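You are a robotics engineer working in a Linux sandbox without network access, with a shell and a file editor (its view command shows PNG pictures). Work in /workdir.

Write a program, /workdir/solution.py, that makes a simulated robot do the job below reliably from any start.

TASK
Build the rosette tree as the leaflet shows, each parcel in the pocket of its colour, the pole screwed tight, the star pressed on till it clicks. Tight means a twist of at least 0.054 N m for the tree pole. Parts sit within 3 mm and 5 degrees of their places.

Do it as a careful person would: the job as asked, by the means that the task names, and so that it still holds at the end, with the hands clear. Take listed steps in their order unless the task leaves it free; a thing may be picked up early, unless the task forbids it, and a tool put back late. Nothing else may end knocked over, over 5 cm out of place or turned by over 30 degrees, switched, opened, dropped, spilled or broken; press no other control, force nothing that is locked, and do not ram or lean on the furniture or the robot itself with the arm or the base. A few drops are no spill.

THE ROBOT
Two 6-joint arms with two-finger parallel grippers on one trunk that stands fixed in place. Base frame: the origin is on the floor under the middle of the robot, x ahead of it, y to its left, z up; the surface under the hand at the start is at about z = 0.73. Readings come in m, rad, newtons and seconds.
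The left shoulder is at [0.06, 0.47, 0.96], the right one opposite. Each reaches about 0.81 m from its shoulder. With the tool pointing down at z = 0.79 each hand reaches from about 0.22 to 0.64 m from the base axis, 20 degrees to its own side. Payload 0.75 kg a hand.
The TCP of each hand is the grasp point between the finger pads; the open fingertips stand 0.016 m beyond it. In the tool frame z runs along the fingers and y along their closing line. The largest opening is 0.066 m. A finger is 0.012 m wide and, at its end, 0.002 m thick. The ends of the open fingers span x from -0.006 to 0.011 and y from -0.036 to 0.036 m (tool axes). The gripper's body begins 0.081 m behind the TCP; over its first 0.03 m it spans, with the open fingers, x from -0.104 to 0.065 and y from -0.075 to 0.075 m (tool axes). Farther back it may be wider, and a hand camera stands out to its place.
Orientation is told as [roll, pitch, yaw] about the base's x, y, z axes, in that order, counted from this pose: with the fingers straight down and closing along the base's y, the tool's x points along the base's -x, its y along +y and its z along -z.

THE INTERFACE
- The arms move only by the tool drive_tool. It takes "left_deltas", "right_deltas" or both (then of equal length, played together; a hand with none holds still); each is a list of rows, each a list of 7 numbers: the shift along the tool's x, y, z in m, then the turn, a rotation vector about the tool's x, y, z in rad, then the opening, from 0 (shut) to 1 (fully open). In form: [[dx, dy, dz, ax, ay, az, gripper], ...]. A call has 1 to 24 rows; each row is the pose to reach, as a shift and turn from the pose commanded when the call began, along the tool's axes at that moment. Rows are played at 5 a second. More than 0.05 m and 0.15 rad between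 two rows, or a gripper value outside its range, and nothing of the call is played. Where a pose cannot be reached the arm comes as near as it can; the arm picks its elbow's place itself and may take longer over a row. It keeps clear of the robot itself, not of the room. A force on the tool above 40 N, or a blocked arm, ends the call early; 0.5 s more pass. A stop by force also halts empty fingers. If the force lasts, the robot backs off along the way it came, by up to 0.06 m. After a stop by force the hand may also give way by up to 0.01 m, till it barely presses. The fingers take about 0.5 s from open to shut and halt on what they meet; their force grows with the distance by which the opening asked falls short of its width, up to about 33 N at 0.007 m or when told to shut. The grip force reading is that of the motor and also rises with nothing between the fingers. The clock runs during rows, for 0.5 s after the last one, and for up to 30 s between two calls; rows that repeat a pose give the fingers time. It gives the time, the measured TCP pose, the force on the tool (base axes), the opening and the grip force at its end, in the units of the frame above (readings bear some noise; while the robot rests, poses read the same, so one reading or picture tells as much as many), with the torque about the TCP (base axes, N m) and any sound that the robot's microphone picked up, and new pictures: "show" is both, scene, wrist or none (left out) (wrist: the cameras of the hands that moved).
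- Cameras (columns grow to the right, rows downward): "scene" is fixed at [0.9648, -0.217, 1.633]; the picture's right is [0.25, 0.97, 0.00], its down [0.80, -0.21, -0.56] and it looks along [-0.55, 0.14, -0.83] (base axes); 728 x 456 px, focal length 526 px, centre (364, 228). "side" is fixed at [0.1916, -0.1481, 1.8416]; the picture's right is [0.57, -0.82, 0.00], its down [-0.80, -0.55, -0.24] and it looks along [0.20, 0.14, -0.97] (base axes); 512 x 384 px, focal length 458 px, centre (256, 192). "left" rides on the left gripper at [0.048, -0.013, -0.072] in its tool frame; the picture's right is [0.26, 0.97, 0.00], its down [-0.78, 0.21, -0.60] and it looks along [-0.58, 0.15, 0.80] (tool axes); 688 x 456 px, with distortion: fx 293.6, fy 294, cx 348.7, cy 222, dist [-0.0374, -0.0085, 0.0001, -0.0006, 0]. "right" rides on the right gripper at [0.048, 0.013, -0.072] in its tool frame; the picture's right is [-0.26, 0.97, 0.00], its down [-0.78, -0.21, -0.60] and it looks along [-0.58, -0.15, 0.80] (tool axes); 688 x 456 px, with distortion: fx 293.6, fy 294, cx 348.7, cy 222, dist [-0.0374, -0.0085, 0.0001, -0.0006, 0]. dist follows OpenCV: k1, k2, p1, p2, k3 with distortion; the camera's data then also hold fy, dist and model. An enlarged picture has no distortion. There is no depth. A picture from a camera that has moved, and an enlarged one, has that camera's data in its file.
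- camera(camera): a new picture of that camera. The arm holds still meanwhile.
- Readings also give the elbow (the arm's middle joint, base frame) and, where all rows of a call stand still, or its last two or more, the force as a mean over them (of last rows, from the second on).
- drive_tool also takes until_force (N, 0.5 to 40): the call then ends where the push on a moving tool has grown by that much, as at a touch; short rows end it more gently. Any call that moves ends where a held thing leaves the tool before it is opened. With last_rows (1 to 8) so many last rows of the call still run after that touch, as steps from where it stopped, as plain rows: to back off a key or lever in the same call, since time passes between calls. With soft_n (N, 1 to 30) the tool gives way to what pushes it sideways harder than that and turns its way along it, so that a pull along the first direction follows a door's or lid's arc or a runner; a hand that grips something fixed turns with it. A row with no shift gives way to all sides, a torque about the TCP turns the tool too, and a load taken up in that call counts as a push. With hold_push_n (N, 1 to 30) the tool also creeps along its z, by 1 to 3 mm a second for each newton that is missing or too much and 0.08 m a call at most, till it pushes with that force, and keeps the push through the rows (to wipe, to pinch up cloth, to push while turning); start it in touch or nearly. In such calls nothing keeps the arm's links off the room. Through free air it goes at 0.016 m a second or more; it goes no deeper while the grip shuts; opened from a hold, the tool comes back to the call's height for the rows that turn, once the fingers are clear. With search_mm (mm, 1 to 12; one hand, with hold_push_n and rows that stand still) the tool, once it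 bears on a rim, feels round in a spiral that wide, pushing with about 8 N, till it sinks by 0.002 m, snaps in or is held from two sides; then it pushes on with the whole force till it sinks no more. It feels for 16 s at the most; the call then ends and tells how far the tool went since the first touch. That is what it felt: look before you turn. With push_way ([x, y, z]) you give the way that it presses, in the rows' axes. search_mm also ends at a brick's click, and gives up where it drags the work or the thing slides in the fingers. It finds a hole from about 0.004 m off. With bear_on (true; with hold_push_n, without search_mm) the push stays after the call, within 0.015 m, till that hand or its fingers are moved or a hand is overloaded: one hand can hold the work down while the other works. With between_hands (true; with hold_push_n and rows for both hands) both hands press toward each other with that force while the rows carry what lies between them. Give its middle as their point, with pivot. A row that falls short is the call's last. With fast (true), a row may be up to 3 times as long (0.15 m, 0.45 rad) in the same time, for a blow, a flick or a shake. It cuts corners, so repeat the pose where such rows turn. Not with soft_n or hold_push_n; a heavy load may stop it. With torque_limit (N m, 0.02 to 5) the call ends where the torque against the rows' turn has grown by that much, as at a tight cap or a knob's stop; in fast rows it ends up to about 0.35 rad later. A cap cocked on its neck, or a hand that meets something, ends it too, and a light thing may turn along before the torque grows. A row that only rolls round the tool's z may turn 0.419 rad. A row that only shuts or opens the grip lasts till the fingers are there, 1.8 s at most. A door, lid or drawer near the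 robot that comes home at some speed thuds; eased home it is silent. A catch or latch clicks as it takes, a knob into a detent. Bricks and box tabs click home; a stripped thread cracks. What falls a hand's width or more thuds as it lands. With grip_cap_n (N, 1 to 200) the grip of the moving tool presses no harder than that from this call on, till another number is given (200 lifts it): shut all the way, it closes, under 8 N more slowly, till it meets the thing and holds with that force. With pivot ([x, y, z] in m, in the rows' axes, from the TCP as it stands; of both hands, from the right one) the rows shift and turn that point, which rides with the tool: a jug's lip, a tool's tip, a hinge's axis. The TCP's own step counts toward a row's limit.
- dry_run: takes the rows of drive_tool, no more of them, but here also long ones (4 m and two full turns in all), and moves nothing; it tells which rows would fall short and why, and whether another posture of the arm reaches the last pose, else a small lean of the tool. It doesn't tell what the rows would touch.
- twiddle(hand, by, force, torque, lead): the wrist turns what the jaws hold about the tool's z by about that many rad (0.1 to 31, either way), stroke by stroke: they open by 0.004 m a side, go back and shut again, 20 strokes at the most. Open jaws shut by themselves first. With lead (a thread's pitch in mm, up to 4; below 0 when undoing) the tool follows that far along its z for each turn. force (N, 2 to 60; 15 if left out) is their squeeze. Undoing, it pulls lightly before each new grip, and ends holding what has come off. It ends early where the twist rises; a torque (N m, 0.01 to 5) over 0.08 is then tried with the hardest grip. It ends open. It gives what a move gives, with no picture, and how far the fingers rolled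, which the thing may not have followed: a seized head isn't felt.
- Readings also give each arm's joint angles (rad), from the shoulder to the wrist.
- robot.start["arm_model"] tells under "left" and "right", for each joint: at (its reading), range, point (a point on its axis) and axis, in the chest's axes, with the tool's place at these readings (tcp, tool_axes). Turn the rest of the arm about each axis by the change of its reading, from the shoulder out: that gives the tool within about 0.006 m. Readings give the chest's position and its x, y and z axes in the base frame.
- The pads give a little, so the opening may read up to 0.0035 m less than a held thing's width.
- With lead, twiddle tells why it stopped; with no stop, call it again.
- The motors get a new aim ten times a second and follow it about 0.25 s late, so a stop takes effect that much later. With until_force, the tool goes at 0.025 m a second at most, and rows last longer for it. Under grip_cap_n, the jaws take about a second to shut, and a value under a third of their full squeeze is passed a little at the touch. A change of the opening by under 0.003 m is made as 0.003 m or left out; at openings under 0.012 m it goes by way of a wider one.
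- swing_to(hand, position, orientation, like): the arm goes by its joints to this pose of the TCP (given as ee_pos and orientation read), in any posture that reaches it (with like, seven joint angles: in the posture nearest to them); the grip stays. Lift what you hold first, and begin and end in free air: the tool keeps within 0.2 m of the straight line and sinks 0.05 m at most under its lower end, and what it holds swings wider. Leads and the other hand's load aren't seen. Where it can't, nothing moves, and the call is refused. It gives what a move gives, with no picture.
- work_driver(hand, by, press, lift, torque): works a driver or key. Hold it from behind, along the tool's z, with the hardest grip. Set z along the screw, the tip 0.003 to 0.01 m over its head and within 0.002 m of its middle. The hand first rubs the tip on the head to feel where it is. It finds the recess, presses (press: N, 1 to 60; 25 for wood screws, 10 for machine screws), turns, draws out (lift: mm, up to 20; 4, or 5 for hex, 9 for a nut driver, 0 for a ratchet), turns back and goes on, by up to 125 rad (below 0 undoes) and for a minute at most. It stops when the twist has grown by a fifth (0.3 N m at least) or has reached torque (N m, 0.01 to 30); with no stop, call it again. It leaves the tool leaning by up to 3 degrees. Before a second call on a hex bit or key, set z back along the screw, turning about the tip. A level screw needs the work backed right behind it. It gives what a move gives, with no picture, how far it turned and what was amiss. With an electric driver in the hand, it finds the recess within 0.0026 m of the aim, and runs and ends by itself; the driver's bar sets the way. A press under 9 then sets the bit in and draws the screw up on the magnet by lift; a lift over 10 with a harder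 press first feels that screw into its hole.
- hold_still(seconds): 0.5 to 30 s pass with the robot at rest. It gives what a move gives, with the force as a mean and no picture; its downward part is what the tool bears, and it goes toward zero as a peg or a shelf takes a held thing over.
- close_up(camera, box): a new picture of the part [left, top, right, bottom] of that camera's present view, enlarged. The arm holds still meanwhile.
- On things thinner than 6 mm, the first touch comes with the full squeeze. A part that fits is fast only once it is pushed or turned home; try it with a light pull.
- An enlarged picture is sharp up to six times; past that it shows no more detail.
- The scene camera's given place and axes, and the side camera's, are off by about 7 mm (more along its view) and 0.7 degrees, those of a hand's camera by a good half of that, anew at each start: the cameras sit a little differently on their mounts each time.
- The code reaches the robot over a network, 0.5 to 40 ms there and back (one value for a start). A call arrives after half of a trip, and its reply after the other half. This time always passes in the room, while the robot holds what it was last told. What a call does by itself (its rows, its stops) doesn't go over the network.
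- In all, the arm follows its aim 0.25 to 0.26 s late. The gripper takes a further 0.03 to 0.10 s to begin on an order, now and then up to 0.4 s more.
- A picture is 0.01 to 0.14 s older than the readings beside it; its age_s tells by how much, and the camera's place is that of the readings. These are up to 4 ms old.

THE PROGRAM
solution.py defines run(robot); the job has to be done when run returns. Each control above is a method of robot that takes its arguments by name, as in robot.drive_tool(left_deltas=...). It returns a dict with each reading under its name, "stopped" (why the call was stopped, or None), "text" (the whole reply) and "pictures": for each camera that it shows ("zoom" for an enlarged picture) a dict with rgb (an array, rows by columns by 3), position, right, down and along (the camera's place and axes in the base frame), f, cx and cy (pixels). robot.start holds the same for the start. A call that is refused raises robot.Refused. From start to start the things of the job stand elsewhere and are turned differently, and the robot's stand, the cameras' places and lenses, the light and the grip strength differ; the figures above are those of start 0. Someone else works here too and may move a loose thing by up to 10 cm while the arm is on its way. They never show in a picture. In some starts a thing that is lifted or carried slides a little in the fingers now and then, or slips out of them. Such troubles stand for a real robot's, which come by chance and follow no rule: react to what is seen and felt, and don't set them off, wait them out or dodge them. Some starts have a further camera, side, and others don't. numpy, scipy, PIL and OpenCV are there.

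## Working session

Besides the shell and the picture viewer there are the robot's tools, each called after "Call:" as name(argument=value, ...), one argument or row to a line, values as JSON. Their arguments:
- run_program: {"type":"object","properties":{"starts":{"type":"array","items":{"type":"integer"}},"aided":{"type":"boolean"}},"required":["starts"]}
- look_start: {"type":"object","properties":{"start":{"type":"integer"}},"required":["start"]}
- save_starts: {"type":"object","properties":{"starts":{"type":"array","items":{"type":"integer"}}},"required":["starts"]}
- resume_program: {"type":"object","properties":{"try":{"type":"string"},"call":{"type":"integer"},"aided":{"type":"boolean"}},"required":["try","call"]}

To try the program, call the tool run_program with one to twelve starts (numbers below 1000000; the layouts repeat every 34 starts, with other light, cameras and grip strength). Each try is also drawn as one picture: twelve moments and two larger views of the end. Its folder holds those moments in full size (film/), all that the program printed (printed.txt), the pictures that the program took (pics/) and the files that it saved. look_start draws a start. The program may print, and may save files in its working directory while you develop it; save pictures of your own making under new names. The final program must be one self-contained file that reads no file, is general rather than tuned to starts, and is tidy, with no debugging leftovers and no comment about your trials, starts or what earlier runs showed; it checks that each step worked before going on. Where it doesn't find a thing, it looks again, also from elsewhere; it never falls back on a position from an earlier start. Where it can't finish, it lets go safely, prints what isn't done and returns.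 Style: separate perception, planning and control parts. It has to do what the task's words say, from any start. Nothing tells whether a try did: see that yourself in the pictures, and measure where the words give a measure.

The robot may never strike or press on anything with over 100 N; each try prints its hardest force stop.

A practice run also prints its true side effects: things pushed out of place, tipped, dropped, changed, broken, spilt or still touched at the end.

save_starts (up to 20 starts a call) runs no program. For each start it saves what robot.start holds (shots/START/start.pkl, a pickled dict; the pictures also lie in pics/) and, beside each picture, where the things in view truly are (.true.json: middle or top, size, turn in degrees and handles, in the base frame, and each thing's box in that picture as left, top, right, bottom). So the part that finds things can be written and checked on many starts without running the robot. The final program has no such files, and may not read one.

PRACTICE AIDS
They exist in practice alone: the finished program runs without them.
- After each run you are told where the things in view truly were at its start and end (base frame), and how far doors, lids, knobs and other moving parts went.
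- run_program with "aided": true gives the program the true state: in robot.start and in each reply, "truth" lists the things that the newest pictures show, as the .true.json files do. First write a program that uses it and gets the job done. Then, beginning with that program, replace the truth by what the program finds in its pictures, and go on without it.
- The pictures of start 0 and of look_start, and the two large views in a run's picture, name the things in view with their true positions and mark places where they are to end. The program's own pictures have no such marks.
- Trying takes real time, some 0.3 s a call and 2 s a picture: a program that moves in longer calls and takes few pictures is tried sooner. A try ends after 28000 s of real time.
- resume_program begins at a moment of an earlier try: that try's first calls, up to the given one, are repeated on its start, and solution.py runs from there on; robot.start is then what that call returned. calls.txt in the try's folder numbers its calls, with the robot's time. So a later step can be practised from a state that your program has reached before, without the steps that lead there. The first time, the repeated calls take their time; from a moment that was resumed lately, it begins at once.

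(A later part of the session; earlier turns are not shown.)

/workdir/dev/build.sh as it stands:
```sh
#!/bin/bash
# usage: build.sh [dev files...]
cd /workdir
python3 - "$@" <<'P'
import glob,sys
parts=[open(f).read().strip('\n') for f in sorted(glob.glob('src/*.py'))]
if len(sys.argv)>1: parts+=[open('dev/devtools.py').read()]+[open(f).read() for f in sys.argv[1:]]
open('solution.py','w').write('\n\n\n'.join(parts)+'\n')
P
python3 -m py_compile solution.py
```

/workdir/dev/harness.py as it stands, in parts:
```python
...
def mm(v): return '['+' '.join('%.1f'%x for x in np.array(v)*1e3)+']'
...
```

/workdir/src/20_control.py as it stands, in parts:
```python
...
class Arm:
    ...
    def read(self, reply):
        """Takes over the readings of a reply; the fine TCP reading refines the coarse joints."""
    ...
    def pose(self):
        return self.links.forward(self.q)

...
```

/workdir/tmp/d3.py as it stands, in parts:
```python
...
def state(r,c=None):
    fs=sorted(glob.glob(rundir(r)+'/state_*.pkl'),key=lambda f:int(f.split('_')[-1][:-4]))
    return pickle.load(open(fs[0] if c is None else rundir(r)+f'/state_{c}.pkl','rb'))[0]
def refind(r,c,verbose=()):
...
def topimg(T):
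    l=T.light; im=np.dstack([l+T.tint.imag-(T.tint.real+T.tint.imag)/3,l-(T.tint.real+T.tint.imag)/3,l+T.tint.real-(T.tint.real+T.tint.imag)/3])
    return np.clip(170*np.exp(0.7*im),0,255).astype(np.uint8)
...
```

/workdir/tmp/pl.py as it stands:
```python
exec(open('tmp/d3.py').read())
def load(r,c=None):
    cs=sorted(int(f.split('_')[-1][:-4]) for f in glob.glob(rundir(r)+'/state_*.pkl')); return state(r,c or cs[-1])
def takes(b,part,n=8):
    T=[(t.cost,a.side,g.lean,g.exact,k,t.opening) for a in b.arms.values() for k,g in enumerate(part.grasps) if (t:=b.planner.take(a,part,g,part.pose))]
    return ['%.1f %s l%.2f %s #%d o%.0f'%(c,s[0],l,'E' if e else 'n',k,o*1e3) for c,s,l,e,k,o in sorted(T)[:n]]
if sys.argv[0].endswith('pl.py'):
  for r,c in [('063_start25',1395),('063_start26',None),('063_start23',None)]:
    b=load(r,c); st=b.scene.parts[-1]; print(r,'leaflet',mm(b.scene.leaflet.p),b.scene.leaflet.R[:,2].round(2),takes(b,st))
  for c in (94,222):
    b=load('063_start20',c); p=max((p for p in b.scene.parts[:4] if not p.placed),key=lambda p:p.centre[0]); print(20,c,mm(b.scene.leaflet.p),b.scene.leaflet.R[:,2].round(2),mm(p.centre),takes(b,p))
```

```bash
cd /workdir && cat src/45_finder.py src/47_gauge.py
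```

```text
# =============================================================================================
# Perception: finding things
# =============================================================================================

def find_leaflet(points):
    """The pose of the middle of the leaflet's foot, from the many features on its sloping face."""
    points = points[(points[:, 2] > MAT + 0.05) & (points[:, 0] > 0.5) & (points[:, 0] < 0.95)]
    if len(points) < 30:
        raise Trouble("the leaflet is not in sight")
    trios = points[np.random.default_rng(0).integers(len(points), size=(200, 3))]
    normals = unit(np.cross(trios[:, 1] - trios[:, 0], trios[:, 2] - trios[:, 0]) + 1e-12)
    near = np.abs(points @ normals.T - (trios[:, 0] * normals).sum(1)) < 0.003
    face = points[near[:, near.sum(0).argmax()]]
    middle = face.mean(0)
    behind = np.linalg.svd(face - middle, full_matrices=False)[2][2]
    behind *= -np.sign(behind[2])
    across = unit(np.cross(UP, behind))
    upward = np.cross(behind, across)
    middle += across * np.percentile((face - middle) @ across, [0.5, 99.5]).mean()
    return Pose(np.c_[behind, across, upward], middle - upward * (middle[2] - MAT) / upward[2])


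class Finder:
    """Finds things in a set of wide pictures: by colour on maps first, then by their edges."""

    ORDER = ["parcel", "rosette", "star", "trunk", "bead", "pole"]

    def __init__(self, scene, views, casts, count):
        """`count` tells how many surveys there have been before this one."""
        self.scene, self.layers, self.screens = scene, [], scene.screens()
        self.thorough, self.rng = count > 0, np.random.default_rng(count)
        for view in views:
            logarithm = np.log(view.rgb[::4, ::4][clear_share(view)[::4, ::4] > 0] + 6.0) - casts[view.side]
            grey = casts[view.side] + np.percentile(logarithm.mean(1), 70)
            self.layers.append((view, clear_share(view, self.screens), grey))
        self.lowest, self.low, self.high = (TopView(self.layers, height) for height in (0.737, 0.746, 0.758))
        self.open = (self.lowest.seen & self.high.seen).astype(np.uint8)

    def views_of(self, point, count=4):
        """The views that show a point best."""
        def merit(layer):
            view, clear, _ = layer
            share = sample(clear, view.project(point)[None, None])[0, 0] / 255
            in_front = in_sight(view, point[None], [*view.screens, *self.screens], 30)[0]
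            return max(share, 0.2 * in_front) / np.linalg.norm(point - view.pose.p)
        return [layer[0] for layer in sorted(self.layers, key=merit)[::-1][:count] if merit(layer) > 0]

    def strike_out(self, solid, pose, margin=3):
        """Keeps further finds away from the place of a known thing."""
        for quad in TopView.cell(pose.apply(solid.quads))[..., ::-1].astype(np.int32, order="C"):
            cv2.fillConvexPoly(self.open, quad, 0)
            cv2.polylines(self.open, [quad], True, 0, 2 * margin)

    def peaks(self, score, least, count=12):
        """The highest scores, with their places, where nothing has been found yet."""
        score = np.where(self.open, score, 0)
        for _ in range(count):
            cell = np.unravel_index(score.argmax(), score.shape)
            if score[cell] < least:
                break
            yield score[cell], TopView.place(cell)
            cv2.circle(score, (int(cell[1]), int(cell[0])), 12, 0, -1)

    def find_mat(self):
        """The corners of the rectangle that holds most grey and least wood."""
        grey = 1 - 2 * np.clip(self.low.share("wood") + self.low.share("brown"), 0, 1)
        grey = np.where(self.low.seen & (self.low.light > -0.45), grey, 0)
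        ends = [(200, 450), (300, 900)]
        for axis in (1, 0, 1):
            running = np.cumsum(np.take(grey, range(*ends[1 - axis]), 1 - axis).sum(1 - axis))
            last = (running - np.minimum.accumulate(running)).argmax()
            ends[axis] = running[:last].argmin(), last
        return TopView.place(np.array(ends).T + 0.5)

    def find_base(self):
        """The base's pose, turned so that its pockets' colours are those of POCKETS."""
        shares = {colour: self.high.share(colour) for colour in ("brown", "red", "blue")}
        for _, xy in self.peaks(cv2.blur(np.maximum.reduce(list(shares.values())), (120, 120)), 0.4):
            guesses = [(Pose(R, np.r_[xy, height]), [0.006] * 3 + [0.02, 0.02, 0.3])
                       for R, height in turned_rests(rot_z(-np.pi / 4), MAT + BASE_HEIGHT, np.pi / 2)]
            fit = best_fit(BASE, self.views_of(guesses[0][0].p, 6), guesses, 0.01)
            if fit.support > 0.5:
                def agreement(pose):
                    return sum(mean_within(shares[colour], 8)[tuple(TopView.cell(pose.apply(place)))]
                               for colour, place in POCKETS)
                return max((fit.pose @ Pose(rot_z(a)) for a in (0, np.pi / 2)), key=agreement)
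        raise Trouble("the base is not in sight")

    def likeness(self, part):
        """A map of how much each cell looks like the middle of a part, and the least that counts."""
        size = part.radius * 1000
        if part.kind == "rosette":
            green = self.low.share("green")
            if part.colour == "green":
                return mean_within(green, size - 2, 14) - mean_within(green, size + 8, size + 2), 0.45
            spokes = [top.spokes(size - 4, 15) - top.spokes(size + 3, size - 3) / 2 for top in (self.low, self.lowest)]
            return np.maximum(*spokes) + self.high.holes() - mean_within(green, size), 0.35
        tint, inner, outer, least = {"parcel": (part.colour, 15, 22, 0.25), "star": ("gold", 7, 14, 0.3),
                                     "trunk": ("brown", 12, 28, 0.4), "bead": ("red", 11, 16, 0.2),
                                     "pole": ("wood", 13, 22, 0.3)}[part.kind]
        shares = [top.share(tint) for top in (self.low, self.lowest if part.kind == "bead" else self.high)]
        if part.kind == "parcel":
            shares = map(closed, shares)
        return np.maximum(*(mean_within(s, inner) - mean_within(s, outer + 6, outer) for s in shares)), least

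    def has_size(self, rosette, xy):
        """Whether the rim of a rosette at some place fits this one best among those of its colour."""
        rivals = [part for part in self.scene.parts if (part.kind, part.colour) == (rosette.kind, rosette.colour)]
        return rosette is max(rivals, key=lambda part: self.low.rim(xy, part.radius) + self.lowest.rim(xy, part.radius))

    def fit(self, part, guesses, reach):
        views = self.views_of(guesses[0][0].apply(part.solid.middle))
        return best_fit(part.solid, views, guesses, reach, self.screens)

    def fit_resting(self, part, xy):
        """Fits a part at a place as it usually lies, or as fallen over where that is clearly better."""
        fit = self.fit(part, list(self.scene.resting_poses(part, xy, part.rests)), 0.008)
        if self.thorough and part.falls and fit.support < part.sure + 0.1:
            fit = clearly_better(fit, self.fit(part, list(self.scene.resting_poses(part, xy, part.falls)), 0.008), 0.15)
        return fit

    def polish(self, part, fit):
        """Tries a fit again from poses round about it, and with the part on each of its other sides."""
        corners = part.solid.quads.reshape(-1, 3)
        middle, size = (corners.min(0) + corners.max(0)) / 2, np.ptp(corners, axis=0)
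        sides = [Pose().turned(R, middle) for R in Rotation.create_group("O").as_matrix()]
        if part.kind == "pole":
            starts = [fit.pose @ side.shifted(shift * UP) for side in (Pose(), Pose().turned(rot_y(np.pi), middle))
                      for shift in np.arange(-0.05, 0.05, 0.002)]
            ends = [Fit(POLE_ENDS, fit.views, start, [0.002] * 3 + [0.01] * 3).refine() for start in starts]
            return self.fit(part, [(max(ends, key=lambda end: end.support).pose, [0.001] * 3 + [0.01] * 3)], 0)
        for _ in range(3):
            changes = [Pose(None, 0.1 * size * shift).turned(rot_exp(0.15 * turn), middle)
                       for shift, turn in self.rng.normal(size=(60, 2, 3))]
            guesses = [(fit.pose @ change, fit.spread) for change in changes + sides * (part.kind == "parcel")]
            fit = clearly_better(fit, self.fit(part, guesses, 0.004), 0)
        return fit

    def fit_fallen(self, part):
        """Fits a part that may lean or lie on other things, wherever its colour is not accounted for; or gives None."""
        scene, shape, rotations = self.scene, part.coloured, [R for R, _ in part.rests + part.falls]
        known = [(other.solid, other.pose) for other in scene.parts if other.pose and other.colour == part.colour]
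        top = max([scene.base.p[2], *(other.pose.p[2] for other in scene.parts[5:] if other.placed)]) + 0.06
        hull = Hull(self.layers, part.colour, known + [(BASE, scene.base)] * (part.colour == "brown"), top)
        room, rated = Room(scene.ground() + scene.tree() + scene.things()), []
        for score, poses in itertools.islice(hull.likely_poses(shape, rotations, room, self.rng), 6):
            place = poses[0].apply(shape.middle)
            tilts, rises = self.rng.normal(0, [0.25, 0.25, 0.1], (200, 3)), self.rng.uniform(-0.012, 0.004, 200)
            poses[40:] = [Pose(rot_exp(tilt) @ R, place + rise * UP) @ Pose(None, -shape.middle)
                          for tilt, rise, R in zip(tilts, rises, self.rng.choice(rotations, 200))]
            fit = self.fit(part, [(pose, [0.005] * 3 + [0.15] * 3) for pose in poses], 0.006)
            if room.distances(fit.pose.apply(part.solid.quads.reshape(-1, 3)) - 0.012 * UP).min() < 0:
                rated.append((fit.support * score * 0.7 ** scene.doubts(fit.pose.apply([0, 0, part.middle])), fit))
        merit, fit = max(rated, key=lambda pair: pair[0], default=(0, None))
        return self.polish(part, fit) if merit > 0.05 else None

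    def accept(self, part, fit):
        part.pose, part.spread = fit.pose, fit.spread
        self.strike_out(part.solid, part.pose)

    def seek(self, part):
        """Takes the first clear fit at a likely place, else a clear one anywhere, else the least doubtful one."""
        doubtful = []
        for likeness, xy in self.peaks(*self.likeness(part)):
            if part.kind == "rosette" and not self.has_size(part, xy):
                continue
            fit, doubts = self.fit_resting(part, xy), self.scene.doubts(xy)
            if not sample(self.open, TopView.cell(fit.pose.apply([0, 0, part.middle]))[None, None, ::-1]).any():
                continue
            if fit.support > part.sure and not doubts:
                return self.accept(part, fit)
            if fit.support > (1 if doubts else 0.55) * part.sure:
                astray = max(0, self.scene.beyond_mat(xy)[0] - 0.1)
                doubtful.append((likeness * fit.support * 0.7 ** doubts / (1 + 10 * astray), fit))
        fallen = self.thorough and self.fit_fallen(part)
        if fallen and fallen.support > part.sure:
            self.accept(part, fallen)
        elif doubtful:
            self.accept(part, max(doubtful, key=lambda pair: pair[0])[1])

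    def find_parts(self, parts):
        """Confirms the parts that have a pose, unless their place is out of sight, and seeks the others."""
        for part in self.scene.parts:
            if part.placed:
                self.strike_out(part.solid, part.pose)
            elif part in parts and part.pose and len(self.views_of(part.centre)) > 1:
                fit, part.pose = self.fit(part, [(part.pose, part.spread)], 0.004), None
                if fit.support > 0.8 * part.sure:
                    self.accept(part, fit)
        for kind in self.ORDER:
            for part in parts:
                if part.kind == kind and not part.pose:
                    self.seek(part)
            self.strike_out(BASE, self.scene.base, 10)
        standing = {part.kind: np.r_[part.centre[:2], self.scene.mat_top]
                    for part in parts if part.pose and part.pose.R[2, 2] > 0.95}
        if "pole" in standing:
            self.scene.cup = Pose(None, standing["pole"] + 0.032 * UP)
        if "star" in standing and not self.scene.posts:
            self.scene.posts = [Pose(None, standing["star"] + POST_HEIGHT * UP)]

    def find_posts(self):
        """The poses of small wooden pegs that stand on the mat."""
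        wood, posts, screens = self.low.share("wood") * self.open, [], self.scene.others()
        for _, xy in self.peaks(mean_within(wood, 4) - 2 * mean_within(wood, 12, 7), 0.15):
            guess = Pose(None, np.r_[xy, self.scene.mat_top + POST_HEIGHT])
            fit = best_fit(POST, self.views_of(guess.p), [(guess, [0.005] * 2 + [0.003] * 4)], 0.006, screens)
            posts += [fit.pose] * int(fit.support > 0.6)
        return posts
# =============================================================================================
# Perception: measuring things from close by
# =============================================================================================

def sight_axes(view, point):
    """The line of sight to a point, and the level and the rising direction square to it."""
    ray = unit(point - view.pose.p)
    side = unit(np.cross(UP, ray))
    return np.array([ray, side, np.cross(ray, side)])


def gauge(solid, views, pose, spread, reach, screens=()):
    """Fits a solid to close views, seeking it across the first line of sight and then along it."""
    ray, side, rise = sight_axes(views[0], pose.apply(solid.middle))
    steep = ray[2] < -0.35
    axes = np.array([side, np.cross(side, UP) if steep else rise])
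    fits = [Fit(solid, views, pose, spread, screens=screens).refine()]
    for radii in ([reach], [0.003], [reach, 0.004]):
        fit = Fit(solid, views[:1], pose, spread, screens=screens)
        for radius in radii:
            fit.search(radius, radius / 8, axes).refine()
        if len(views) > 1:
            fit = Fit(solid, views, fit.pose, spread, screens=screens)
            fit.search(0.006, 0.0007, np.array([ray, side])).refine()
        fits.append(fit)
    return max(fits, key=lambda fit: fit.support - 0.15 * (pose.gap(fit.pose)[0] / reach) ** 2)


def gauge_lying(part, views, rivals, reach, screens):
    """Fits a part where it is believed to lie, and tries some rival poses if that is not convincing."""
    fit = gauge(part.solid, views, part.pose, part.spread, reach, screens)
    if fit.support > part.sure + 0.2:
        return fit
    rival = best_fit(part.solid, views, rivals, 1.4 * reach, screens)
    return clearly_better(fit, gauge(part.solid, views, rival.pose, rival.spread, 0.004, screens), 0.06)


def tinted_share(part, fit, casts):
    """The share of a fitted part's surface that has its colour, in the view in which that is least."""
    points, normals = part.solid.scatter(400, np.random.default_rng(0))
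    points, shares = fit.pose.apply(points + 0.0003 * normals), []
    for view, screens in zip(fit.views, fit.screens):
        pixels = view.project(points)[in_sight(view, points, [*screens, (part.solid, fit.pose)])]
        if len(pixels) >= 10:
            colours = Colours(np.log(sample(view.blurred(1), pixels[None]) + 6.0) - casts[view.side])
            shares.append(colours.hue(part.colour).mean())
    return min(shares, default=0)


def bearings(view, solid, pose, least, screens):
    """How a view has to be moved to agree with a solid whose pose is taken as known."""
    fit = gauge(solid, [view], pose, [0.004] * 3 + [0.012] * 3, 0.014, screens)
    if fit.support < 0.6:
        shifts = np.mgrid[-8:9:2, -4:5:2].reshape(2, -1).T @ sight_axes(view, pose.p)[1:] / 1000
        rivals = [Fit(solid, [view], pose.shifted(shift), fit.spread, screens=screens).refine() for shift in shifts]
        fit = clearly_better(fit, max(rivals, key=lambda rival: rival.support), 0.06)
    if fit.support < least:
        raise Trouble("the watching hand does not find its bearings")
    return pose @ fit.pose.inverse()


def anchored_on_base(view, scene, screens=()):
    """A view corrected by the base, so that views from far apart agree."""
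    return view.moved(bearings(view, BASE, scene.base, 0.5, [*scene.others(), *screens]))


def meeting(fits, pose, point):
    """From fits to one view each: the way from a solid's point to where the lines of sight meet, and their misses."""
    guess = pose.apply(point)
    shifts = [fit.pose.apply(point) - guess for fit in fits]
    across = [axes[1:].T @ axes[1:] for axes in (sight_axes(fit.views[0], fit.pose.apply(point)) for fit in fits)]
    weights = [fit.support ** 2 * plane for fit, plane in zip(fits, across)]
    pull = sum(weight @ shift for weight, shift in zip(weights, shifts))
    met = np.linalg.solve(sum(weights) + 0.005 * np.eye(3), pull)
    return met, [plane @ (met - shift) for plane, shift in zip(across, shifts)]


def gauge_crosswise(solid, views, pose, spread, reach, screens):
    """Fits a solid to each view alone, lets the lines of sight to it meet, and then fits it to all."""
    shift, misses = meeting([gauge(solid, [view], pose, spread, reach, screens) for view in views], pose, solid.middle)
    views = [view.moved(Pose(None, np.clip(miss, -0.0015, 0.0015))) for view, miss in zip(views, misses)]
    return Fit(solid, views, pose.shifted(shift), spread, screens=screens).refine()


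def gauge_pivoting(attempt, pose, tool, shifts, free=True):
    """Fits a thing between the fingers, `free` to have tipped; `attempt` makes a fit from a pose and its spread."""
    closing, pads = tool.R[:, 1], tool.apply(PADS)
    spread = np.zeros((6, 6))
    spread[:3, :3], spread[3:, 3:] = shifts, free * (0.1 ** 2 * np.outer(closing, closing) + 0.03 ** 2 * np.eye(3))
    fit = attempt(pose, spread + 1e-8 * np.eye(6))
    if fit.support > 0.7 or not free:
        return fit
    rivals = [attempt(pose.turned(rot_exp(angle * closing), pads), fit.spread)
              for angle in (-0.6, -0.4, -0.2, -0.1, 0.1, 0.2, 0.4, 0.6)]
    return clearly_better(fit, max(rivals, key=lambda rival: rival.support), 0.12)


def gauge_held(part, view, pose, screens):
    """Fits a part in the hand whose camera took the view. It may have slid, but hardly come nearer."""
    ray, side, _ = sight_axes(view, view.tool.p)
    shifts = 0.003 ** 2 * np.outer(UP, UP) + 0.0007 ** 2 * (np.eye(3) - np.outer(ray, ray))

    def attempt(start, spread):
        fit = Fit(part.gripped(view.width), [view], start, spread, screens=screens)
        return fit.search(0.005, 0.0006, np.array([side, UP])).refine()
    return gauge_pivoting(attempt, pose, view.tool, shifts, part.shows_tilt)


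def gauge_rim(rosette, view, pose, tool, width, screens):
    """Fits a rosette in the other hand to one view, however it is turned, tipped and squashed."""
    closing, axes, spread = tool.R[:, 1], sight_axes(view, pose.p), [0.005] * 3 + [0.04] * 3
    solids, turns = [rosette.gripped(width, k / 8) for k in range(8)], np.outer(np.arange(-2, 3) * 0.04, closing)

    def attempt(angle):
        start = pose.turned(rot_exp(angle * closing), tool.apply(PADS))
        fits = [Fit(solid, [view], start.shifted(depth * axes[0]), spread, 0.002, screens)
                for solid in solids for depth in (-0.005, 0, 0.005)]
        return best_refined([fit.search(0.009, 0.0015, axes[1:], turns) for fit in fits], 6)
    fit = attempt(0)
    if fit.support < 0.65:
        fit = clearly_better(fit, max(map(attempt, (-0.4, -0.2, 0.2, 0.4)), key=lambda rival: rival.support), 0.08)
    fits = [Fit(fit.solid.squashed(factor), [view], fit.pose, spread, screens=screens)
            for factor in np.linspace(0.94, 1.06, 5)]
    return max((fit.refine((0.003, 0.002)).refine() for fit in fits), key=lambda fit: fit.support)


def gauge_shown(part, views, pose, hand, width, screens):
    """The pose of a part in the other hand, which hides some of it wherever the two are, and the support for it."""
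    def attempt(start, spread):
        whole = part.solid.joined((shape, start.inverse() @ place) for shape, place in hand)
        return gauge_crosswise(whole, views, start, spread, 0.008, screens)

    tool = hand[0][1]
    if part.kind != "rosette":
        tilted = gauge_pivoting(attempt, pose, tool, 0.004 ** 2 * np.eye(3)).pose
        fit = attempt(pose.turned(tilted.R @ pose.R.T, tool.apply(PADS)), [0.004] * 3 + [0.003] * 3)
        return fit.pose, fit.support
    fits = [gauge_rim(part, view, pose, tool, width, [*screens, *hand]) for view in views]
    turn = np.mean([rot_log(fit.pose.R @ pose.R.T) for fit in fits], axis=0)
    shift, _ = meeting(fits, pose, part.tip)
    return pose.turned(rot_exp(turn), pose.apply(part.tip)).shifted(shift), min(fit.support for fit in fits)


def gauge_gap(view, base, screens):
    """How high the pole's foot stands over the base: the uppermost edge that crosses the pole's front."""
    _, side, _ = sight_axes(view, base.p)
    angles = np.linspace(-0.9, 0.9, 25)[:, None]
    arc = base.p + 0.005 * (np.cos(angles) * np.cross(UP, side) + np.sin(angles) * side)
    arc = arc[in_sight(view, arc - 0.001 * UP, screens)]
    if len(arc) < 5:
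        raise Trouble("the pole's foot is hidden")
    heights = np.arange(-0.001, 0.009, 0.0001)
    colours = np.log(sample(view.blurred(1), view.project(arc + heights[:, None, None] * base.R[:, 2])) + 6).mean(1)
    edges = np.linalg.norm(colours[4:] - colours[:-4], axis=1)
    return heights[2:-2][edges > 0.12].max(initial=0.0) - 0.0002
```

```bash
cd /workdir && cat src/20_control.py && cat src/15_shapes.py | sed -n 95,192p
```

```text
# =============================================================================================
# Control
# =============================================================================================

class Trouble(Exception):
    """A step did not go as planned."""


class Missing(Trouble):
    """A part is not where it was believed to be."""


class Askew(Trouble):
    """A part does not sit in the hand as it was believed to."""


class Blocked(Trouble):
    """A hand has run into something."""


class Arm:
    """Moves one arm to true poses, making up for its encoder offsets, sag and friction.

    `motor` holds the joint angles as the motors read them, `q` the true ones. `part` is what the
    hand holds and `hold` that part's pose in the tool's frame. `mate` is the other arm. While a part
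    is giving trouble, `visits` and `tries` list the places it has looked from and the grasps it has tried.
    """

    ROW_SHIFT, ROW_TURN, ROW_JOINT = 0.04, 0.13, 0.2
    AT_REST = np.array([3, 3, 3, 8, 8, 8]) * 1e-4
    STIFFNESS = np.array([58, 300, 380, 60, 60, 20])

    def __init__(self, robot, side):
        self.robot, self.side = robot, side
        self.links = Linkage(robot.start["arm_model"][side], robot.start["chest position"])
        self.offsets, self.lens_error = np.zeros(6), Pose()
        self.learned_lag = {1: np.zeros(6), -1: np.zeros(6)}
        self.opening, self.sounds, self.visits, self.tries, self.rested = FULL_OPENING, [], [], [], False
        self.part = self.hold = self.mate = self.reply = None
        self.read(robot.start)
        self.aim, self.aim_joints = self.links.forward(self.motor), self.motor.copy()
        self.lens = View(robot.start["pictures"][side], side)
        self.mount = self.aim.inverse() @ self.lens.read
        self.body = hand_body(side)
        self.body_points = self.body.cloud(0.012)

    # ----- readings

    def read(self, reply):
        """Takes over the readings of a reply; the fine TCP reading refines the coarse joints."""
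        def own(name):
            return reply[f"{self.side}_{name}"]
        coarse = self.links.from_readings(own("joint angles"))
        model = self.links.forward(coarse)
        axes = Rotation.from_euler("xyz", own("orientation")).as_matrix() @ TOOL_DOWN
        miss = np.r_[own("ee_pos") - model.p, rot_log(axes @ model.R.T)]
        weights = 1 / np.array([1e-4] * 3 + [1.2e-3] * 3)
        J = self.links.jacobian(coarse) * weights[:, None]
        self.motor = coarse + np.linalg.solve(J.T @ J + np.eye(6) / 7e-4 ** 2, J.T @ (miss * weights))
        self.width, self.squeeze, self.force = own("grip_width"), own("grasp_force"), np.array(own("force"))

    def note(self, reply):
        """Takes over the reply to a move of this arm; the other one has crept meanwhile."""
        self.read(reply)
        self.mate.read(reply)
        self.sounds += [line for line in reply["text"].splitlines() if line.startswith("heard")]
        self.reply, self.rested = reply, False

    @property
    def q(self):
        return self.motor + self.offsets

    @property
    def pose(self):
        return self.links.forward(self.q)

    @property
    def hand(self):
        """The fingers and the hand's body, each with its pose."""
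        return [(fingers(self.width), self.pose), (self.body, self.pose)]

    def lag(self, q, way):
        """How far each joint stands from its command while it turns in the direction `way`."""
        _, _, tool, axes = self.links.chain(q)
        upper, fore = math.sin(q[1] + 0.2), math.sin(q[1] + q[2])
        _, hand, _, roll, pitch, _ = axes @ np.cross(UP, tool.R[:, 2])
        rising = np.array([-3.2, -3.3 + 8 * upper + 1.1 * fore + 3.5 * hand, -4.5 + 4.2 * fore + 1.7 * hand,
                           -3.5 + 4.9 * roll - 1.1 * abs(roll), -4.5 + 4.9 * pitch - 1.1 * abs(pitch), -4.5])
        falling = np.array([2.4, 5.6 + 28.8 * upper + 21.5 * fore + 4.9 * hand, 14 * fore - 1.9 * hand,
                            4.5 + 4.9 * roll + 1.1 * abs(roll), 2.8 + 4.9 * pitch + 1.1 * abs(pitch), 3.0])
        return ((rising / 1000 + self.learned_lag[1]) * (1 + way)
                + (falling / 1000 + self.learned_lag[-1]) * (1 - way)) / 2

    # ----- moves

    def deltas(self, poses):
        """The argument of drive_tool that commands some poses."""
        steps = [self.aim.inverse() @ pose for pose in poses]
        rows = np.array([[*step.p, *rot_log(step.R), self.opening / FULL_OPENING] for step in steps])
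        return {f"{self.side}_deltas": rows.tolist()}

    def play(self, commands, **options):
        """Plays motor commands, one a row, in as few calls as the row limits allow."""
        rows, last = [], self.aim
        for command in commands:
            pose = self.links.forward(command)
            shift, turn = last.gap(pose)
            parts = int(max(shift / 0.049, turn / 0.147)) + 1
            rows += [last.towards(pose, k / parts) for k in range(1, parts)] + [pose]
            last = pose
        for first in range(0, len(rows), 24):
            batch = rows[first:first + 24]
            try:
                self.note(self.robot.drive_tool(**self.deltas(batch), **options))
            except self.robot.Refused as refusal:
                raise Trouble(f"a move of the {self.side} arm was refused: {refusal}") from None
            self.aim = batch[-1]
            if self.interrupted():
                gaps = [np.abs(command - self.aim_joints).max() for command in commands]
                return self.play(commands[np.argmin(gaps):], **options)
        self.aim_joints = np.array(commands[-1])

    def aim_at(self, q):
        """Goes by the joints to true angles, after which the command is known exactly; False if refused."""
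        command = q - self.offsets - self.lag(q, np.clip((q - self.q) / 0.01, -1, 1))
        pose = self.links.forward(command)
        angles = Rotation.from_matrix(pose.R @ TOOL_DOWN).as_euler("xyz")
        try:
            self.note(self.robot.swing_to(hand=self.side, position=pose.p.tolist(), orientation=angles.tolist(),
                                          like=self.links.to_readings(command)))
        except self.robot.Refused:
            return False
        self.aim, self.aim_joints = pose, command
        return True

    def halt(self):
        """Commands the place where the arm stands."""
        if not self.aim_at(self.q) or self.reply["stopped"]:
            self.aim, self.aim_joints = self.links.forward(self.motor), self.motor

    def check_load(self):
        if self.part and self.width < self.part.slimmest:
            part, self.part = self.part, None
            raise Missing(f"the {part.name} is not in the hand")

    def interrupted(self):
        """Whether the last move ended early on a false alarm; a real cause is raised."""
        stop, short = self.reply["stopped"], "out of reach" in self.reply["text"]
        if stop or short:
            self.halt()
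        self.check_load()
        if stop and "left the tool" not in stop:
            raise Blocked(f"the {self.side} arm did not get there: {stop}")
        if short and not stop:
            raise Trouble(f"a pose is out of the {self.side} arm's reach")
        return bool(stop)

    def swing(self, q):
        """Goes by the joints to true angles, in shorter legs where the long one is refused."""
        if not self.aim_at(q):
            if np.abs(q - self.q).max() < 0.1:
                raise Trouble(f"the {self.side} arm cannot swing there")
            self.swing((self.q + q) / 2)
            self.swing(q)
        elif self.interrupted():
            self.swing(q)

    def path(self, poses):
        """The true joint angles from here through some poses."""
        path = [self.q]
        for pose in poses:
            path.append(self.links.inverse(pose, path[-1]))
            if path[-1] is None:
                raise Trouble(f"a pose is out of the {self.side} arm's reach")
        return path

    def leading(self, path):
        """The motor commands for a path of true angles that begins here; they lead each joint by its friction."""
        return [q - self.offsets - self.lag(q, np.clip((q - before) / self.AT_REST / 2, -1, 1))
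                for before, q in zip(path, path[1:])]

    def through(self, poses, pace=1.0):
        """Goes through some poses in even rows."""
        points = [self.q]
        for target in self.path(poses)[1:]:
            start = points[-1]
            probes = [self.links.forward(start + (target - start) * k / 4) for k in range(5)]
            shift, turn = 4 * np.max([a.gap(b) for a, b in zip(probes, probes[1:])], axis=0)
            size = max(shift / self.ROW_SHIFT, turn / self.ROW_TURN, np.abs(target - start).max() / self.ROW_JOINT)
            count = int(size / pace) + 1
            points += [start + (target - start) * k / count for k in range(1, count + 1)]
        commands = self.leading(points)
        self.play(commands + commands[-1:])

    def turn_with_mate(self, centres, angle):
        """Takes both hands at once round an upright axis, which each knows by a point of its own."""
        turns = [rot_z(angle * share) for share in np.linspace(0, 1, int(abs(angle) / 0.09) + 2)[1:]]
        ours, theirs = (arm.leading(arm.path(arm.pose.turned(turn, centres[arm]) for turn in turns))
                        for arm in (self, self.mate))
        rows = [self.mate.links.forward(command) for command in theirs]
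        try:
            self.play(ours, **self.mate.deltas(rows))
        except Trouble:
            self.mate.halt()
            raise
        self.mate.aim, self.mate.aim_joints, self.mate.rested = rows[-1], theirs[-1], False

    def line(self, goal, pace):
        """Goes straight to a pose."""
        start = self.pose
        shift, turn = start.gap(goal)
        count = int(max(shift / 0.02, turn / 0.1)) + 1
        self.through([start.towards(goal, k / count) for k in range(1, count + 1)], pace)

    def nudge(self, goal, point=np.zeros(3), floor=-np.inf):
        """One short step to a pose near by; gives by how much a point of the tool's frame misses.

        While the point stays over the height `floor`, it is in free air, and the joints' lag is learned.
        """
        now, scale = self.pose, np.array([1, 1, 1, 0.06, 0.06, 0.06])
        miss = np.r_[goal.apply(point) - now.apply(point), rot_log(goal.R @ now.R.T)]
        J = self.links.jacobian(self.q)
        J[:3] += np.cross(J[3:].T, now.R @ point).T
        J *= scale[:, None]
        step = np.linalg.solve(J.T @ J + 0.012 ** 2 * np.eye(6), J.T @ (miss * scale))
        way = np.sign(step) * (np.abs(step) > self.AT_REST)
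        target = self.motor + step * np.abs(way)
        self.play([target - self.lag(self.q, way)] * 2)
        free = self.pose.apply(point)[2] > floor
        for sense, learned in self.learned_lag.items():
            learned[:3] += (0.5 * free * np.clip(self.motor - target, -0.008, 0.008) * (way == sense))[:3]
        return self.pose.apply(point) - goal.apply(point)

    def home_in(self, goal, point=np.zeros(3), lead=0.003 * UP, tolerance=0.0006):
        """Comes to a pose in shrinking steps from one side, until it is there within the tolerance."""
        for share in (1, 0.4, 0, 0, 0, 0, 0):
            miss = self.nudge(goal.shifted(share * lead), point)
            if not share and np.linalg.norm(miss * [1, 1, 0.6]) < tolerance:
                break

    def edge_to(self, goal, point, rim):
        """Steps down until it is in line with a pose, whether or not a rim at some height holds the point up."""
        floor = rim + 0.0012
        for count in range(6):
            miss = self.nudge(goal, point, floor)
            if np.linalg.norm(miss[:2]) < 0.0007 or (count >= 2 and self.pose.apply(point)[2] < floor):
                break
            goal = goal.shifted(min(miss[2], 0) * UP)

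    def press(self, rest, force):
        """Bears down with a force from the motor angles at which it rests on something."""
        J = self.links.jacobian(self.q)
        way = -np.sign(J[2]) * (np.abs(J[2]) > 0.02)
        self.play([rest - self.lag(self.q, way) - force * J[2] / self.STIFFNESS] * 2)

    def relax(self):
        """Takes the strain out of the joints, so that they creep less."""
        self.play([self.motor - self.lag(self.q, 0)])
        self.rested = True

    def grip(self, opening, rows=3, **options):
        """Sets the fingers' opening, in metres, and waits for them."""
        self.opening = opening
        self.play([self.aim_joints] * rows, **options)

    # ----- the hand's camera

    def true_camera(self, view):
        """Where the camera truly was when it took a picture."""
        mount = self.links.forward(view.motor).inverse() @ view.read
        return self.links.forward(view.motor + self.offsets) @ self.lens_error @ mount

    def camera_at(self, tool):
        """The hand's camera as it stands, or would stand, with the tool at a pose."""
        self.lens.pose = tool @ self.lens_error @ self.mount
        return self.lens

    def look(self, point=None, radius=None):
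        """Takes a picture at rest, enlarged to a radius round a point if those are given."""
        if not self.rested:
            self.relax()
        if point is None:
            reply = self.robot.camera(camera=self.side)
        else:
            lens = self.camera_at(self.pose)
            size = np.array(lens.size)
            zoom = np.clip(size[1] / 2 / lens.K[0, 0] * np.linalg.norm(point - lens.pose.p) / radius, 1, 6)
            corner = np.clip(lens.project(point) - size / zoom / 2, 0, size - size / zoom)
            reply = self.robot.close_up(camera=self.side, box=np.r_[corner, corner + size / zoom].astype(int).tolist())
        view = View(reply["pictures"][self.side if point is None else "zoom"], self.side)
        view.motor, view.tool, view.width = self.motor, self.pose, self.width
        view.pose = self.true_camera(view)
        view.screens = [(fingers(self.width), view.tool)]
        return view
    circle = np.c_[np.cos(angles), np.sin(angles)] * 2 / (1 + math.cos(np.pi / count))
    return np.array([ring(r * circle, z) for r, z in profile]) / 1000, bands


def prism(polygon, profile, bands, centre=(0, 0)):
    """A loft of a polygon through (scale, height) points, in millimetres."""
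    return np.array([ring(scale * np.array(polygon) + centre, z) for scale, z in profile]) / 1000, bands


SQUARE = [(0.5, -0.5), (0.5, 0.5), (-0.5, 0.5), (-0.5, -0.5)]
CROSS = [rot_z(k * np.pi / 2)[:2, :2] @ corner
         for k in range(4) for corner in [(13.1, -2.05), (13.1, 2.05), (2.05, 2.05)]]
BORE = [(6.5, 0), (5.55, -0.95)]
POCKETS = [(colour, np.array([0.036 * x, 0.036 * y, -0.008]))
           for colour, x, y in [("blue", 1, 1), ("blue", -1, -1), ("red", 1, -1), ("red", -1, 1)]]
BASE_HEIGHT, POCKET_DEPTH, POLE_LENGTH, STUD_LENGTH, POST_HEIGHT = 0.022, 0.008, 0.230, 0.0065, 0.0105

# Each part's frame lies in the middle of its top; the star's at the mouth of its socket.
BEAD = Solid(lathe([(5.55, -9.05), (6.5, -10), (8.8, -10), (10.1, -8.5), (10.8, -6.7), (11, -5), (10.8, -3.3),
                    (10.1, -1.5), (8.8, 0)] + BORE + [(5.55, -9.05)], ["bore"] + ["red"] * 8 + ["bore"] * 2))
TRUNK = Solid(lathe([(0, -50), (13, -50), (13, -0.2), (12.8, 0)] + BORE + [(5.55, -49)], ["brown"] * 4 + ["bore"] * 2))
POLE = Solid(lathe([(0, -236.5), (3, -236.5), (3, -230), (5, -230), (5, -1.8), (3.2, 0), (0, 0)],
                   ["steel"] * 2 + ["wood"] * 4))
POLE_TOP = Solid(lathe([(5, -30), (5, -1.8), (3.2, 0), (0, 0)], ["wood"] * 3))
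POLE_FOOT = Solid(lathe([(0, -6.5), (3, -6.5), (3, 0), (5, 0), (5, 60)], ["steel"] * 2 + ["wood"] * 2))
POLE_ENDS = Solid(lathe([(0, -236.5), (3, -236.5), (3, -230), (5, -230), (5, -220), (5, -10), (5, -1.8), (3.2, 0),
                         (0, 0)], ["steel"] * 2 + ["wood"] * 2 + [None] + ["wood"] * 3))
POLE_HEEL = Solid(lathe([(0, 0), (5, 0), (5, 5)], ["wood"] * 2))
PARCEL = Solid(prism(SQUARE, [(0, -24), (23, -24), (26, -22.45), (26, 0), (0, 0)], ["paper"] * 4),
               prism(CROSS, [(1, -21.5), (1, 0.2), (0, 0.2)], ["ribbon"] * 2))
POST = Solid(lathe([(0, -10.5), (4, -10.5), (4, 0), (0, 0)], ["wood"] * 3))
LEAFLET = Solid(prism([(0, -215), (4, -215), (4, 215), (0, 215)], [(1, 0), (1, 330), (0.9, 331)], ["paper"] * 2))


def base_solid(size=120, pocket=27, hole=3.5):
    lofts = [prism(SQUARE, [(size, -8), (size, 0), (size - 1, 0)], ["brown"] * 2),
             lathe([(8, 0), (hole, 0), (hole, -8)], ["brown", "bore"])]
    for colour, floor in POCKETS:
        rings, bands = prism(SQUARE, [(size / 2, 0), (pocket, 0), (pocket, -8), (0, -8)],
                             ["brown", "brown", colour], 1000 * floor[:2])
        rings[0, :, :2] += np.sign(floor[:2]) * size / 4000 - floor[:2]
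        lofts.append((rings, bands))
    return Solid(*lofts)


BASE = base_solid()


def rosette_solid(radius, foot):
    """The hub in the hull of the pleats, which only hides things."""
    hull = [(0, -15), (radius, -foot), (radius, 5.4 - foot), (11.1, -11.7)]
    return Solid(lathe(hull + [(11, -11.6), (11, 0)] + BORE + [(5.55, -14)], [None] * 4 + ["wood"] * 2 + ["bore"] * 2))


def pleated_solid(radius, foot, count, phase):
    """The hub and the zigzag rim of a rosette whose pleats are turned by some share of a pleat."""
    rim = [(radius - 0.2, -foot - 0.1), (radius, -foot), (radius - 0.2, 0.1 - foot)]
    rings, bands = lathe([(10.5, -15.1), *rim, (10.5, -14.9)], [None, "card", "card", None], 2 * count)
    rings[:, ::2, 2] += np.array([3.3, 5.5, 5.5, 5.5, 3.3])[:, None] / 1000
    hub = lathe([(5.55, -15), (11, -15), (11, 0)] + BORE + [(5.55, -15)], [None] + ["wood"] * 2 + ["bore"] * 2)
    return Solid((rings @ rot_z(2 * np.pi * phase / count).T, bands), hub)


def star_solid():
    angles = np.pi / 2 + np.arange(10) * np.pi / 5
    points = np.c_[np.cos(angles), np.sin(angles)] * np.tile([25, 12.3], 5)[:, None]
    rings, bands = prism(points, [(0, -4), (1, -4), (1, 4), (0, 4)], ["glitter"] * 3, (0, 27))
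    socket = lathe([(5.3, 10), (5.3, 1), (6.3, 0), (9.7, 0), (9.7, 16), (0, 16)], ["bore"] * 2 + ["gold"] * 3)
    return Solid((rings[..., [2, 0, 1]], bands), socket)


STAR = star_solid()
PADS = np.array([0.004, 0.0, 0.012])


@functools.lru_cache(64)
def fingers(width):
    """Both fingers at an opening, in the tool's frame."""
    sections = [(-72, -20, 20, 7.5, 29), (-52, -29, 28, 6.8, 28), (-34, -22.5, 17, 5.0, 25), (16.3, -1.6, 8.3, 0, 1.6)]
    rings = np.array([ring([(x1, y0), (x1, y1), (x0, y1), (x0, y0)], z) for z, x0, x1, y0, y1 in sections])
    rings = np.r_[rings, rings[-1:] * 0 + rings[-1].mean(0)] / 1000 + [0, width / 2, 0]
    return Solid(*[(side + [0, 0.001, 0], [None] * 4) for side in (rings, rings[:, ::-1] * [1, -1, 1])])


def slab(outline, y0, y1):
    """A part of the hand: an outline in the tool's x and z, drawn out along y."""
    rings, bands = prism(outline, [(0, y0), (1, y0), (1, y1), (0, y1)], [None] * 3, np.zeros(2))
    rings[[0, -1], :, :2] = rings[1, :, :2].mean(0)
    return rings[..., [0, 2, 1]], bands


def hand_body(side):
    """The fingers' rail, the motor and wrist, the hand's camera, and the bracket opposite."""
    camera = 13 if side == "right" else -13
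    return Solid(slab([(-35, -72), (30, -72), (30, -102), (-35, -102)], -75, 75),
                 slab([(-35, -102), (35, -102), (35, -225), (-35, -225)], -40, 40),
                 slab([(43, -71), (65, -71), (65, -93), (30, -105), (30, -90)], camera - 14, camera + 14),
                 slab([(-35, -95), (-95, -88), (-104, -93), (-113, -115), (-80, -135), (-35, -125)], -35, 35))
```

```bash
cd /workdir && cat tmp/posts.py; ls runs/063_start26; cat tmp/gv.py | head -40; cat tmp/lay.py
```

```text
exec(open('tmp/pl.py').read())
cv2.setNumThreads(1)
for r in sys.argv[1:]:
    b=state(r); S,F=refind(r,94); P=S.base.p[:2]+[-0.15,-0.16]; out=[]
    for p in S.parts:
        olds=[o for o in b.scene.parts if o.kind==p.kind and o.size==p.size and o.pose and (p.kind!='parcel' or o.colour==p.colour)]
        if not p.pose: out.append('MISSING '+p.name); continue
        o=min(olds,key=lambda o:np.linalg.norm(o.centre-p.centre)); d=np.linalg.norm(o.centre-p.centre)
        if d>0.005: out.append('%s %.1fmm'%(p.name,d*1e3))
    sup=[]; bf=best_fit
    def best_fit(*a): f=bf(*a); sup.append(round(float(f.support),2)); return f
    posts=F.find_posts(); best_fit=bf
    print(r,[mm(p.p[:2]-P) for p in posts],sup,out,flush=True)
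calls.log
calls.txt
film
film.png
gauges.pkl
log.txt
nudges.pkl
pics
printed.txt
solution.py
state_1032.pkl
state_1050.pkl
state_1087.pkl
state_1107.pkl
state_111.pkl
state_1160.pkl
state_1178.pkl
state_1212.pkl
state_1231.pkl
state_1278.pkl
state_1297.pkl
state_132.pkl
state_1329.pkl
state_1350.pkl
state_1397.pkl
state_1417.pkl
state_1466.pkl
state_1484.pkl
state_149.pkl
state_174.pkl
state_193.pkl
state_217.pkl
state_237.pkl
state_258.pkl
state_277.pkl
state_318.pkl
state_543.pkl
state_563.pkl
state_593.pkl
state_611.pkl
state_665.pkl
state_685.pkl
state_722.pkl
state_742.pkl
state_796.pkl
state_815.pkl
state_847.pkl
state_94.pkl
state_952.pkl
state_970.pkl
survey_1628.pkl
survey_1710.pkl
survey_1789.pkl
survey_1887.pkl
survey_1985.pkl
survey_2077.pkl
survey_2175.pkl
survey_2273.pkl
survey_2370.pkl
survey_2468.pkl
survey_2566.pkl
survey_2643.pkl
survey_2729.pkl
survey_2827.pkl
survey_2925.pkl
survey_2997.pkl
survey_94.pkl
survey_952.pkl
exec(open('tmp/pre.py').read()); exec(open('dev/harness.py').read())
def rundir(r): return sorted(glob.glob('runs/*'))[-1] if r=='last' else f'runs/{r}' if '_' in str(r) else glob.glob(f'runs/{int(r):03d}_*')[0]
def gauges(r):
    out={}
    with open(rundir(r)+'/gauges.pkl','rb') as f:
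        while True:
            try: g=pickle.load(f); out[g['k']]=g
            except EOFError: return out
def thumb(fit,k,label,size=300,crop=True):
    im=draw(fit,k,crop,size); im=(255*(im/255.)**0.7).astype(np.uint8); cv2.putText(im,label,(3,12),0,0.4,(0,255,255)); return im
if sys.argv[0].endswith('gv.py'):
    # usage: gv.py run cols size ks...
    G=gauges(sys.argv[1]); ims=[]
    ks=[k for a in sys.argv[4:] for k in (range(int(a.split('-')[0]),int(a.split('-')[-1])+1) if a[0].isdigit() else [k for k in G if a in G[k]['name']]) if k in G]
    for k in ks:
        f=G[k]['fit']
        for j in range(len(f.views)): ims.append(thumb(f,j,G[k]['name'].replace('check_','')+' %.2f'%f.support,int(sys.argv[3]),not os.environ.get('FULL')))
    grid(ims,int(sys.argv[2]))
exec(open('tmp/d3.py').read())
L={}
for d in sorted(glob.glob('runs/0[3-6]*')):
    r=d.split('/')[1]; st=int(r.split('start')[1])
    fs=sorted(glob.glob(d+'/state_*.pkl'),key=lambda f:int(f.split('_')[-1][:-4]))
    if not fs: continue
    try: s=pickle.load(open(fs[0],'rb'))[0].scene
    except Exception as e: continue
    if all(p.pose and not p.placed for p in s.parts) and s.cup: L[st%34]=s
for k in range(34):
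    if k not in L and os.path.exists(f'tmp/scene_{k}.pkl'): L[k]=pickle.load(open(f'tmp/scene_{k}.pkl','rb'))
print(sorted(L)); pickle.dump(L,open('tmp/layouts.pkl','wb'))
im=np.full((700,1200,3),255,np.uint8)
col={'parcel':(255,0,0),'bead':(0,0,255),'star':(0,190,255),'trunk':(0,60,120),'pole':(0,0,0),'rosette':(0,160,0)}
def px(p): return int(600-p[1]*1200),int(300-p[0]*1200)
for k,s in L.items():
    for p in s.parts:
        d=p.centre-s.base.p; cv2.circle(im,px(d),4 if p.kind!='star' else 7,col[p.kind],-1)
        if p.kind=='rosette': cv2.putText(im,p.size[:2],px(d),0,0.3,(0,0,0))
        if p.kind=='star': cv2.putText(im,str(k),px(d),0,0.4,(0,0,0)); cv2.line(im,px(d),px(d+p.pose.R[:,2]*0.02),(0,120,255),1)
    print(k,'base',s.base.p[:2].round(2),'posts',[(p.p-s.base.p)[:2].round(3) for p in s.posts],'star',(s.parts[-1].centre-s.base.p)[:2].round(3),end=' | ' if k%2==0 else '\n')
cv2.rectangle(im,px([.06,.06]),px([-.06,-.06]),(0,0,0)); cv2.line(im,px([.135,.215]),px([.135,-.215]),(0,0,0)); cv2.imwrite('tmp/a.png',im)
```

```bash
cd /workdir && dev/build.sh dev/harness.py && cat runs/063_start26/printed.txt | head -20; cat > tmp/o26.py <<'E'
exec(open('tmp/pl.py').read())
b=state('063_start26'); 
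for p in b.scene.parts:
    if p.kind=='rosette': print(p.name,mm(p.centre) if p.pose else None)
S,F=refind('063_start26',94)
for p in S.parts:
    if p.kind=='rosette': print(p.name,mm(p.centre) if p.pose else None)
print([(n,round(f.support,2),mm(f.pose.p)) for n,f,_ in F.tried if 'cream' in n])
cv2.imwrite('tmp/a.png',topimg(F.low))
E
OMP_NUM_THREADS=1 python3 tmp/o26.py
```

```text
Setback: the pole's stud does not go into the base.
Setback: the large green rosette does not lie as it was seen.
Setback: there is no way to bring the gold star.
Setback: there is no way to bring the gold star.
Setback: there is no way to bring the gold star.
Setback: there is no way to bring the gold star.
Setback: there is no way to bring the gold star.
Setback: there is no way to bring the gold star.
Setback: there is no way to bring the gold star.
Setback: there is no way to bring the gold star.
Setback: there is no way to bring the gold star.
Setback: there is no way to bring the gold star.
Setback: there is no way to bring the gold star.
Setback: there is no way to bring the gold star.
Setback: there is no way to bring the gold star.
Setback: there is no way to bring the gold star.
Setback: there is no way to bring the gold star.
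Setback: there is no way to bring the gold star.
Setback: there is no way to bring the gold star.
Not done (there is no way to bring the gold star); not in place: gold star
giant green rosette [579.0 360.7 748.0]
huge cream rosette [571.0 -305.6 747.5]
large green rosette [465.2 -125.2 746.2]
medium cream rosette [443.2 188.4 745.7]
small green rosette [443.1 -265.2 744.6]
little cream rosette [280.7 385.5 742.9]
tiny green rosette [306.8 -259.1 741.6]
giant green rosette [578.8 360.7 748.1]
huge cream rosette [571.0 -305.6 747.5]
large green rosette [465.3 -125.2 746.2]
medium cream rosette [443.0 188.9 746.8]
small green rosette [443.1 -265.0 744.6]
little cream rosette [525.8 -686.6 735.7]
tiny green rosette [306.8 -259.1 741.5]
[('huge cream rosette', np.float64(0.61), '[571.0 -305.6 764.5]'), ('medium cream rosette', np.float64(0.53), '[443.0 188.9 763.8]'), ('little cream rosette', np.float64(0.31), '[525.8 -686.6 752.7]')]
```

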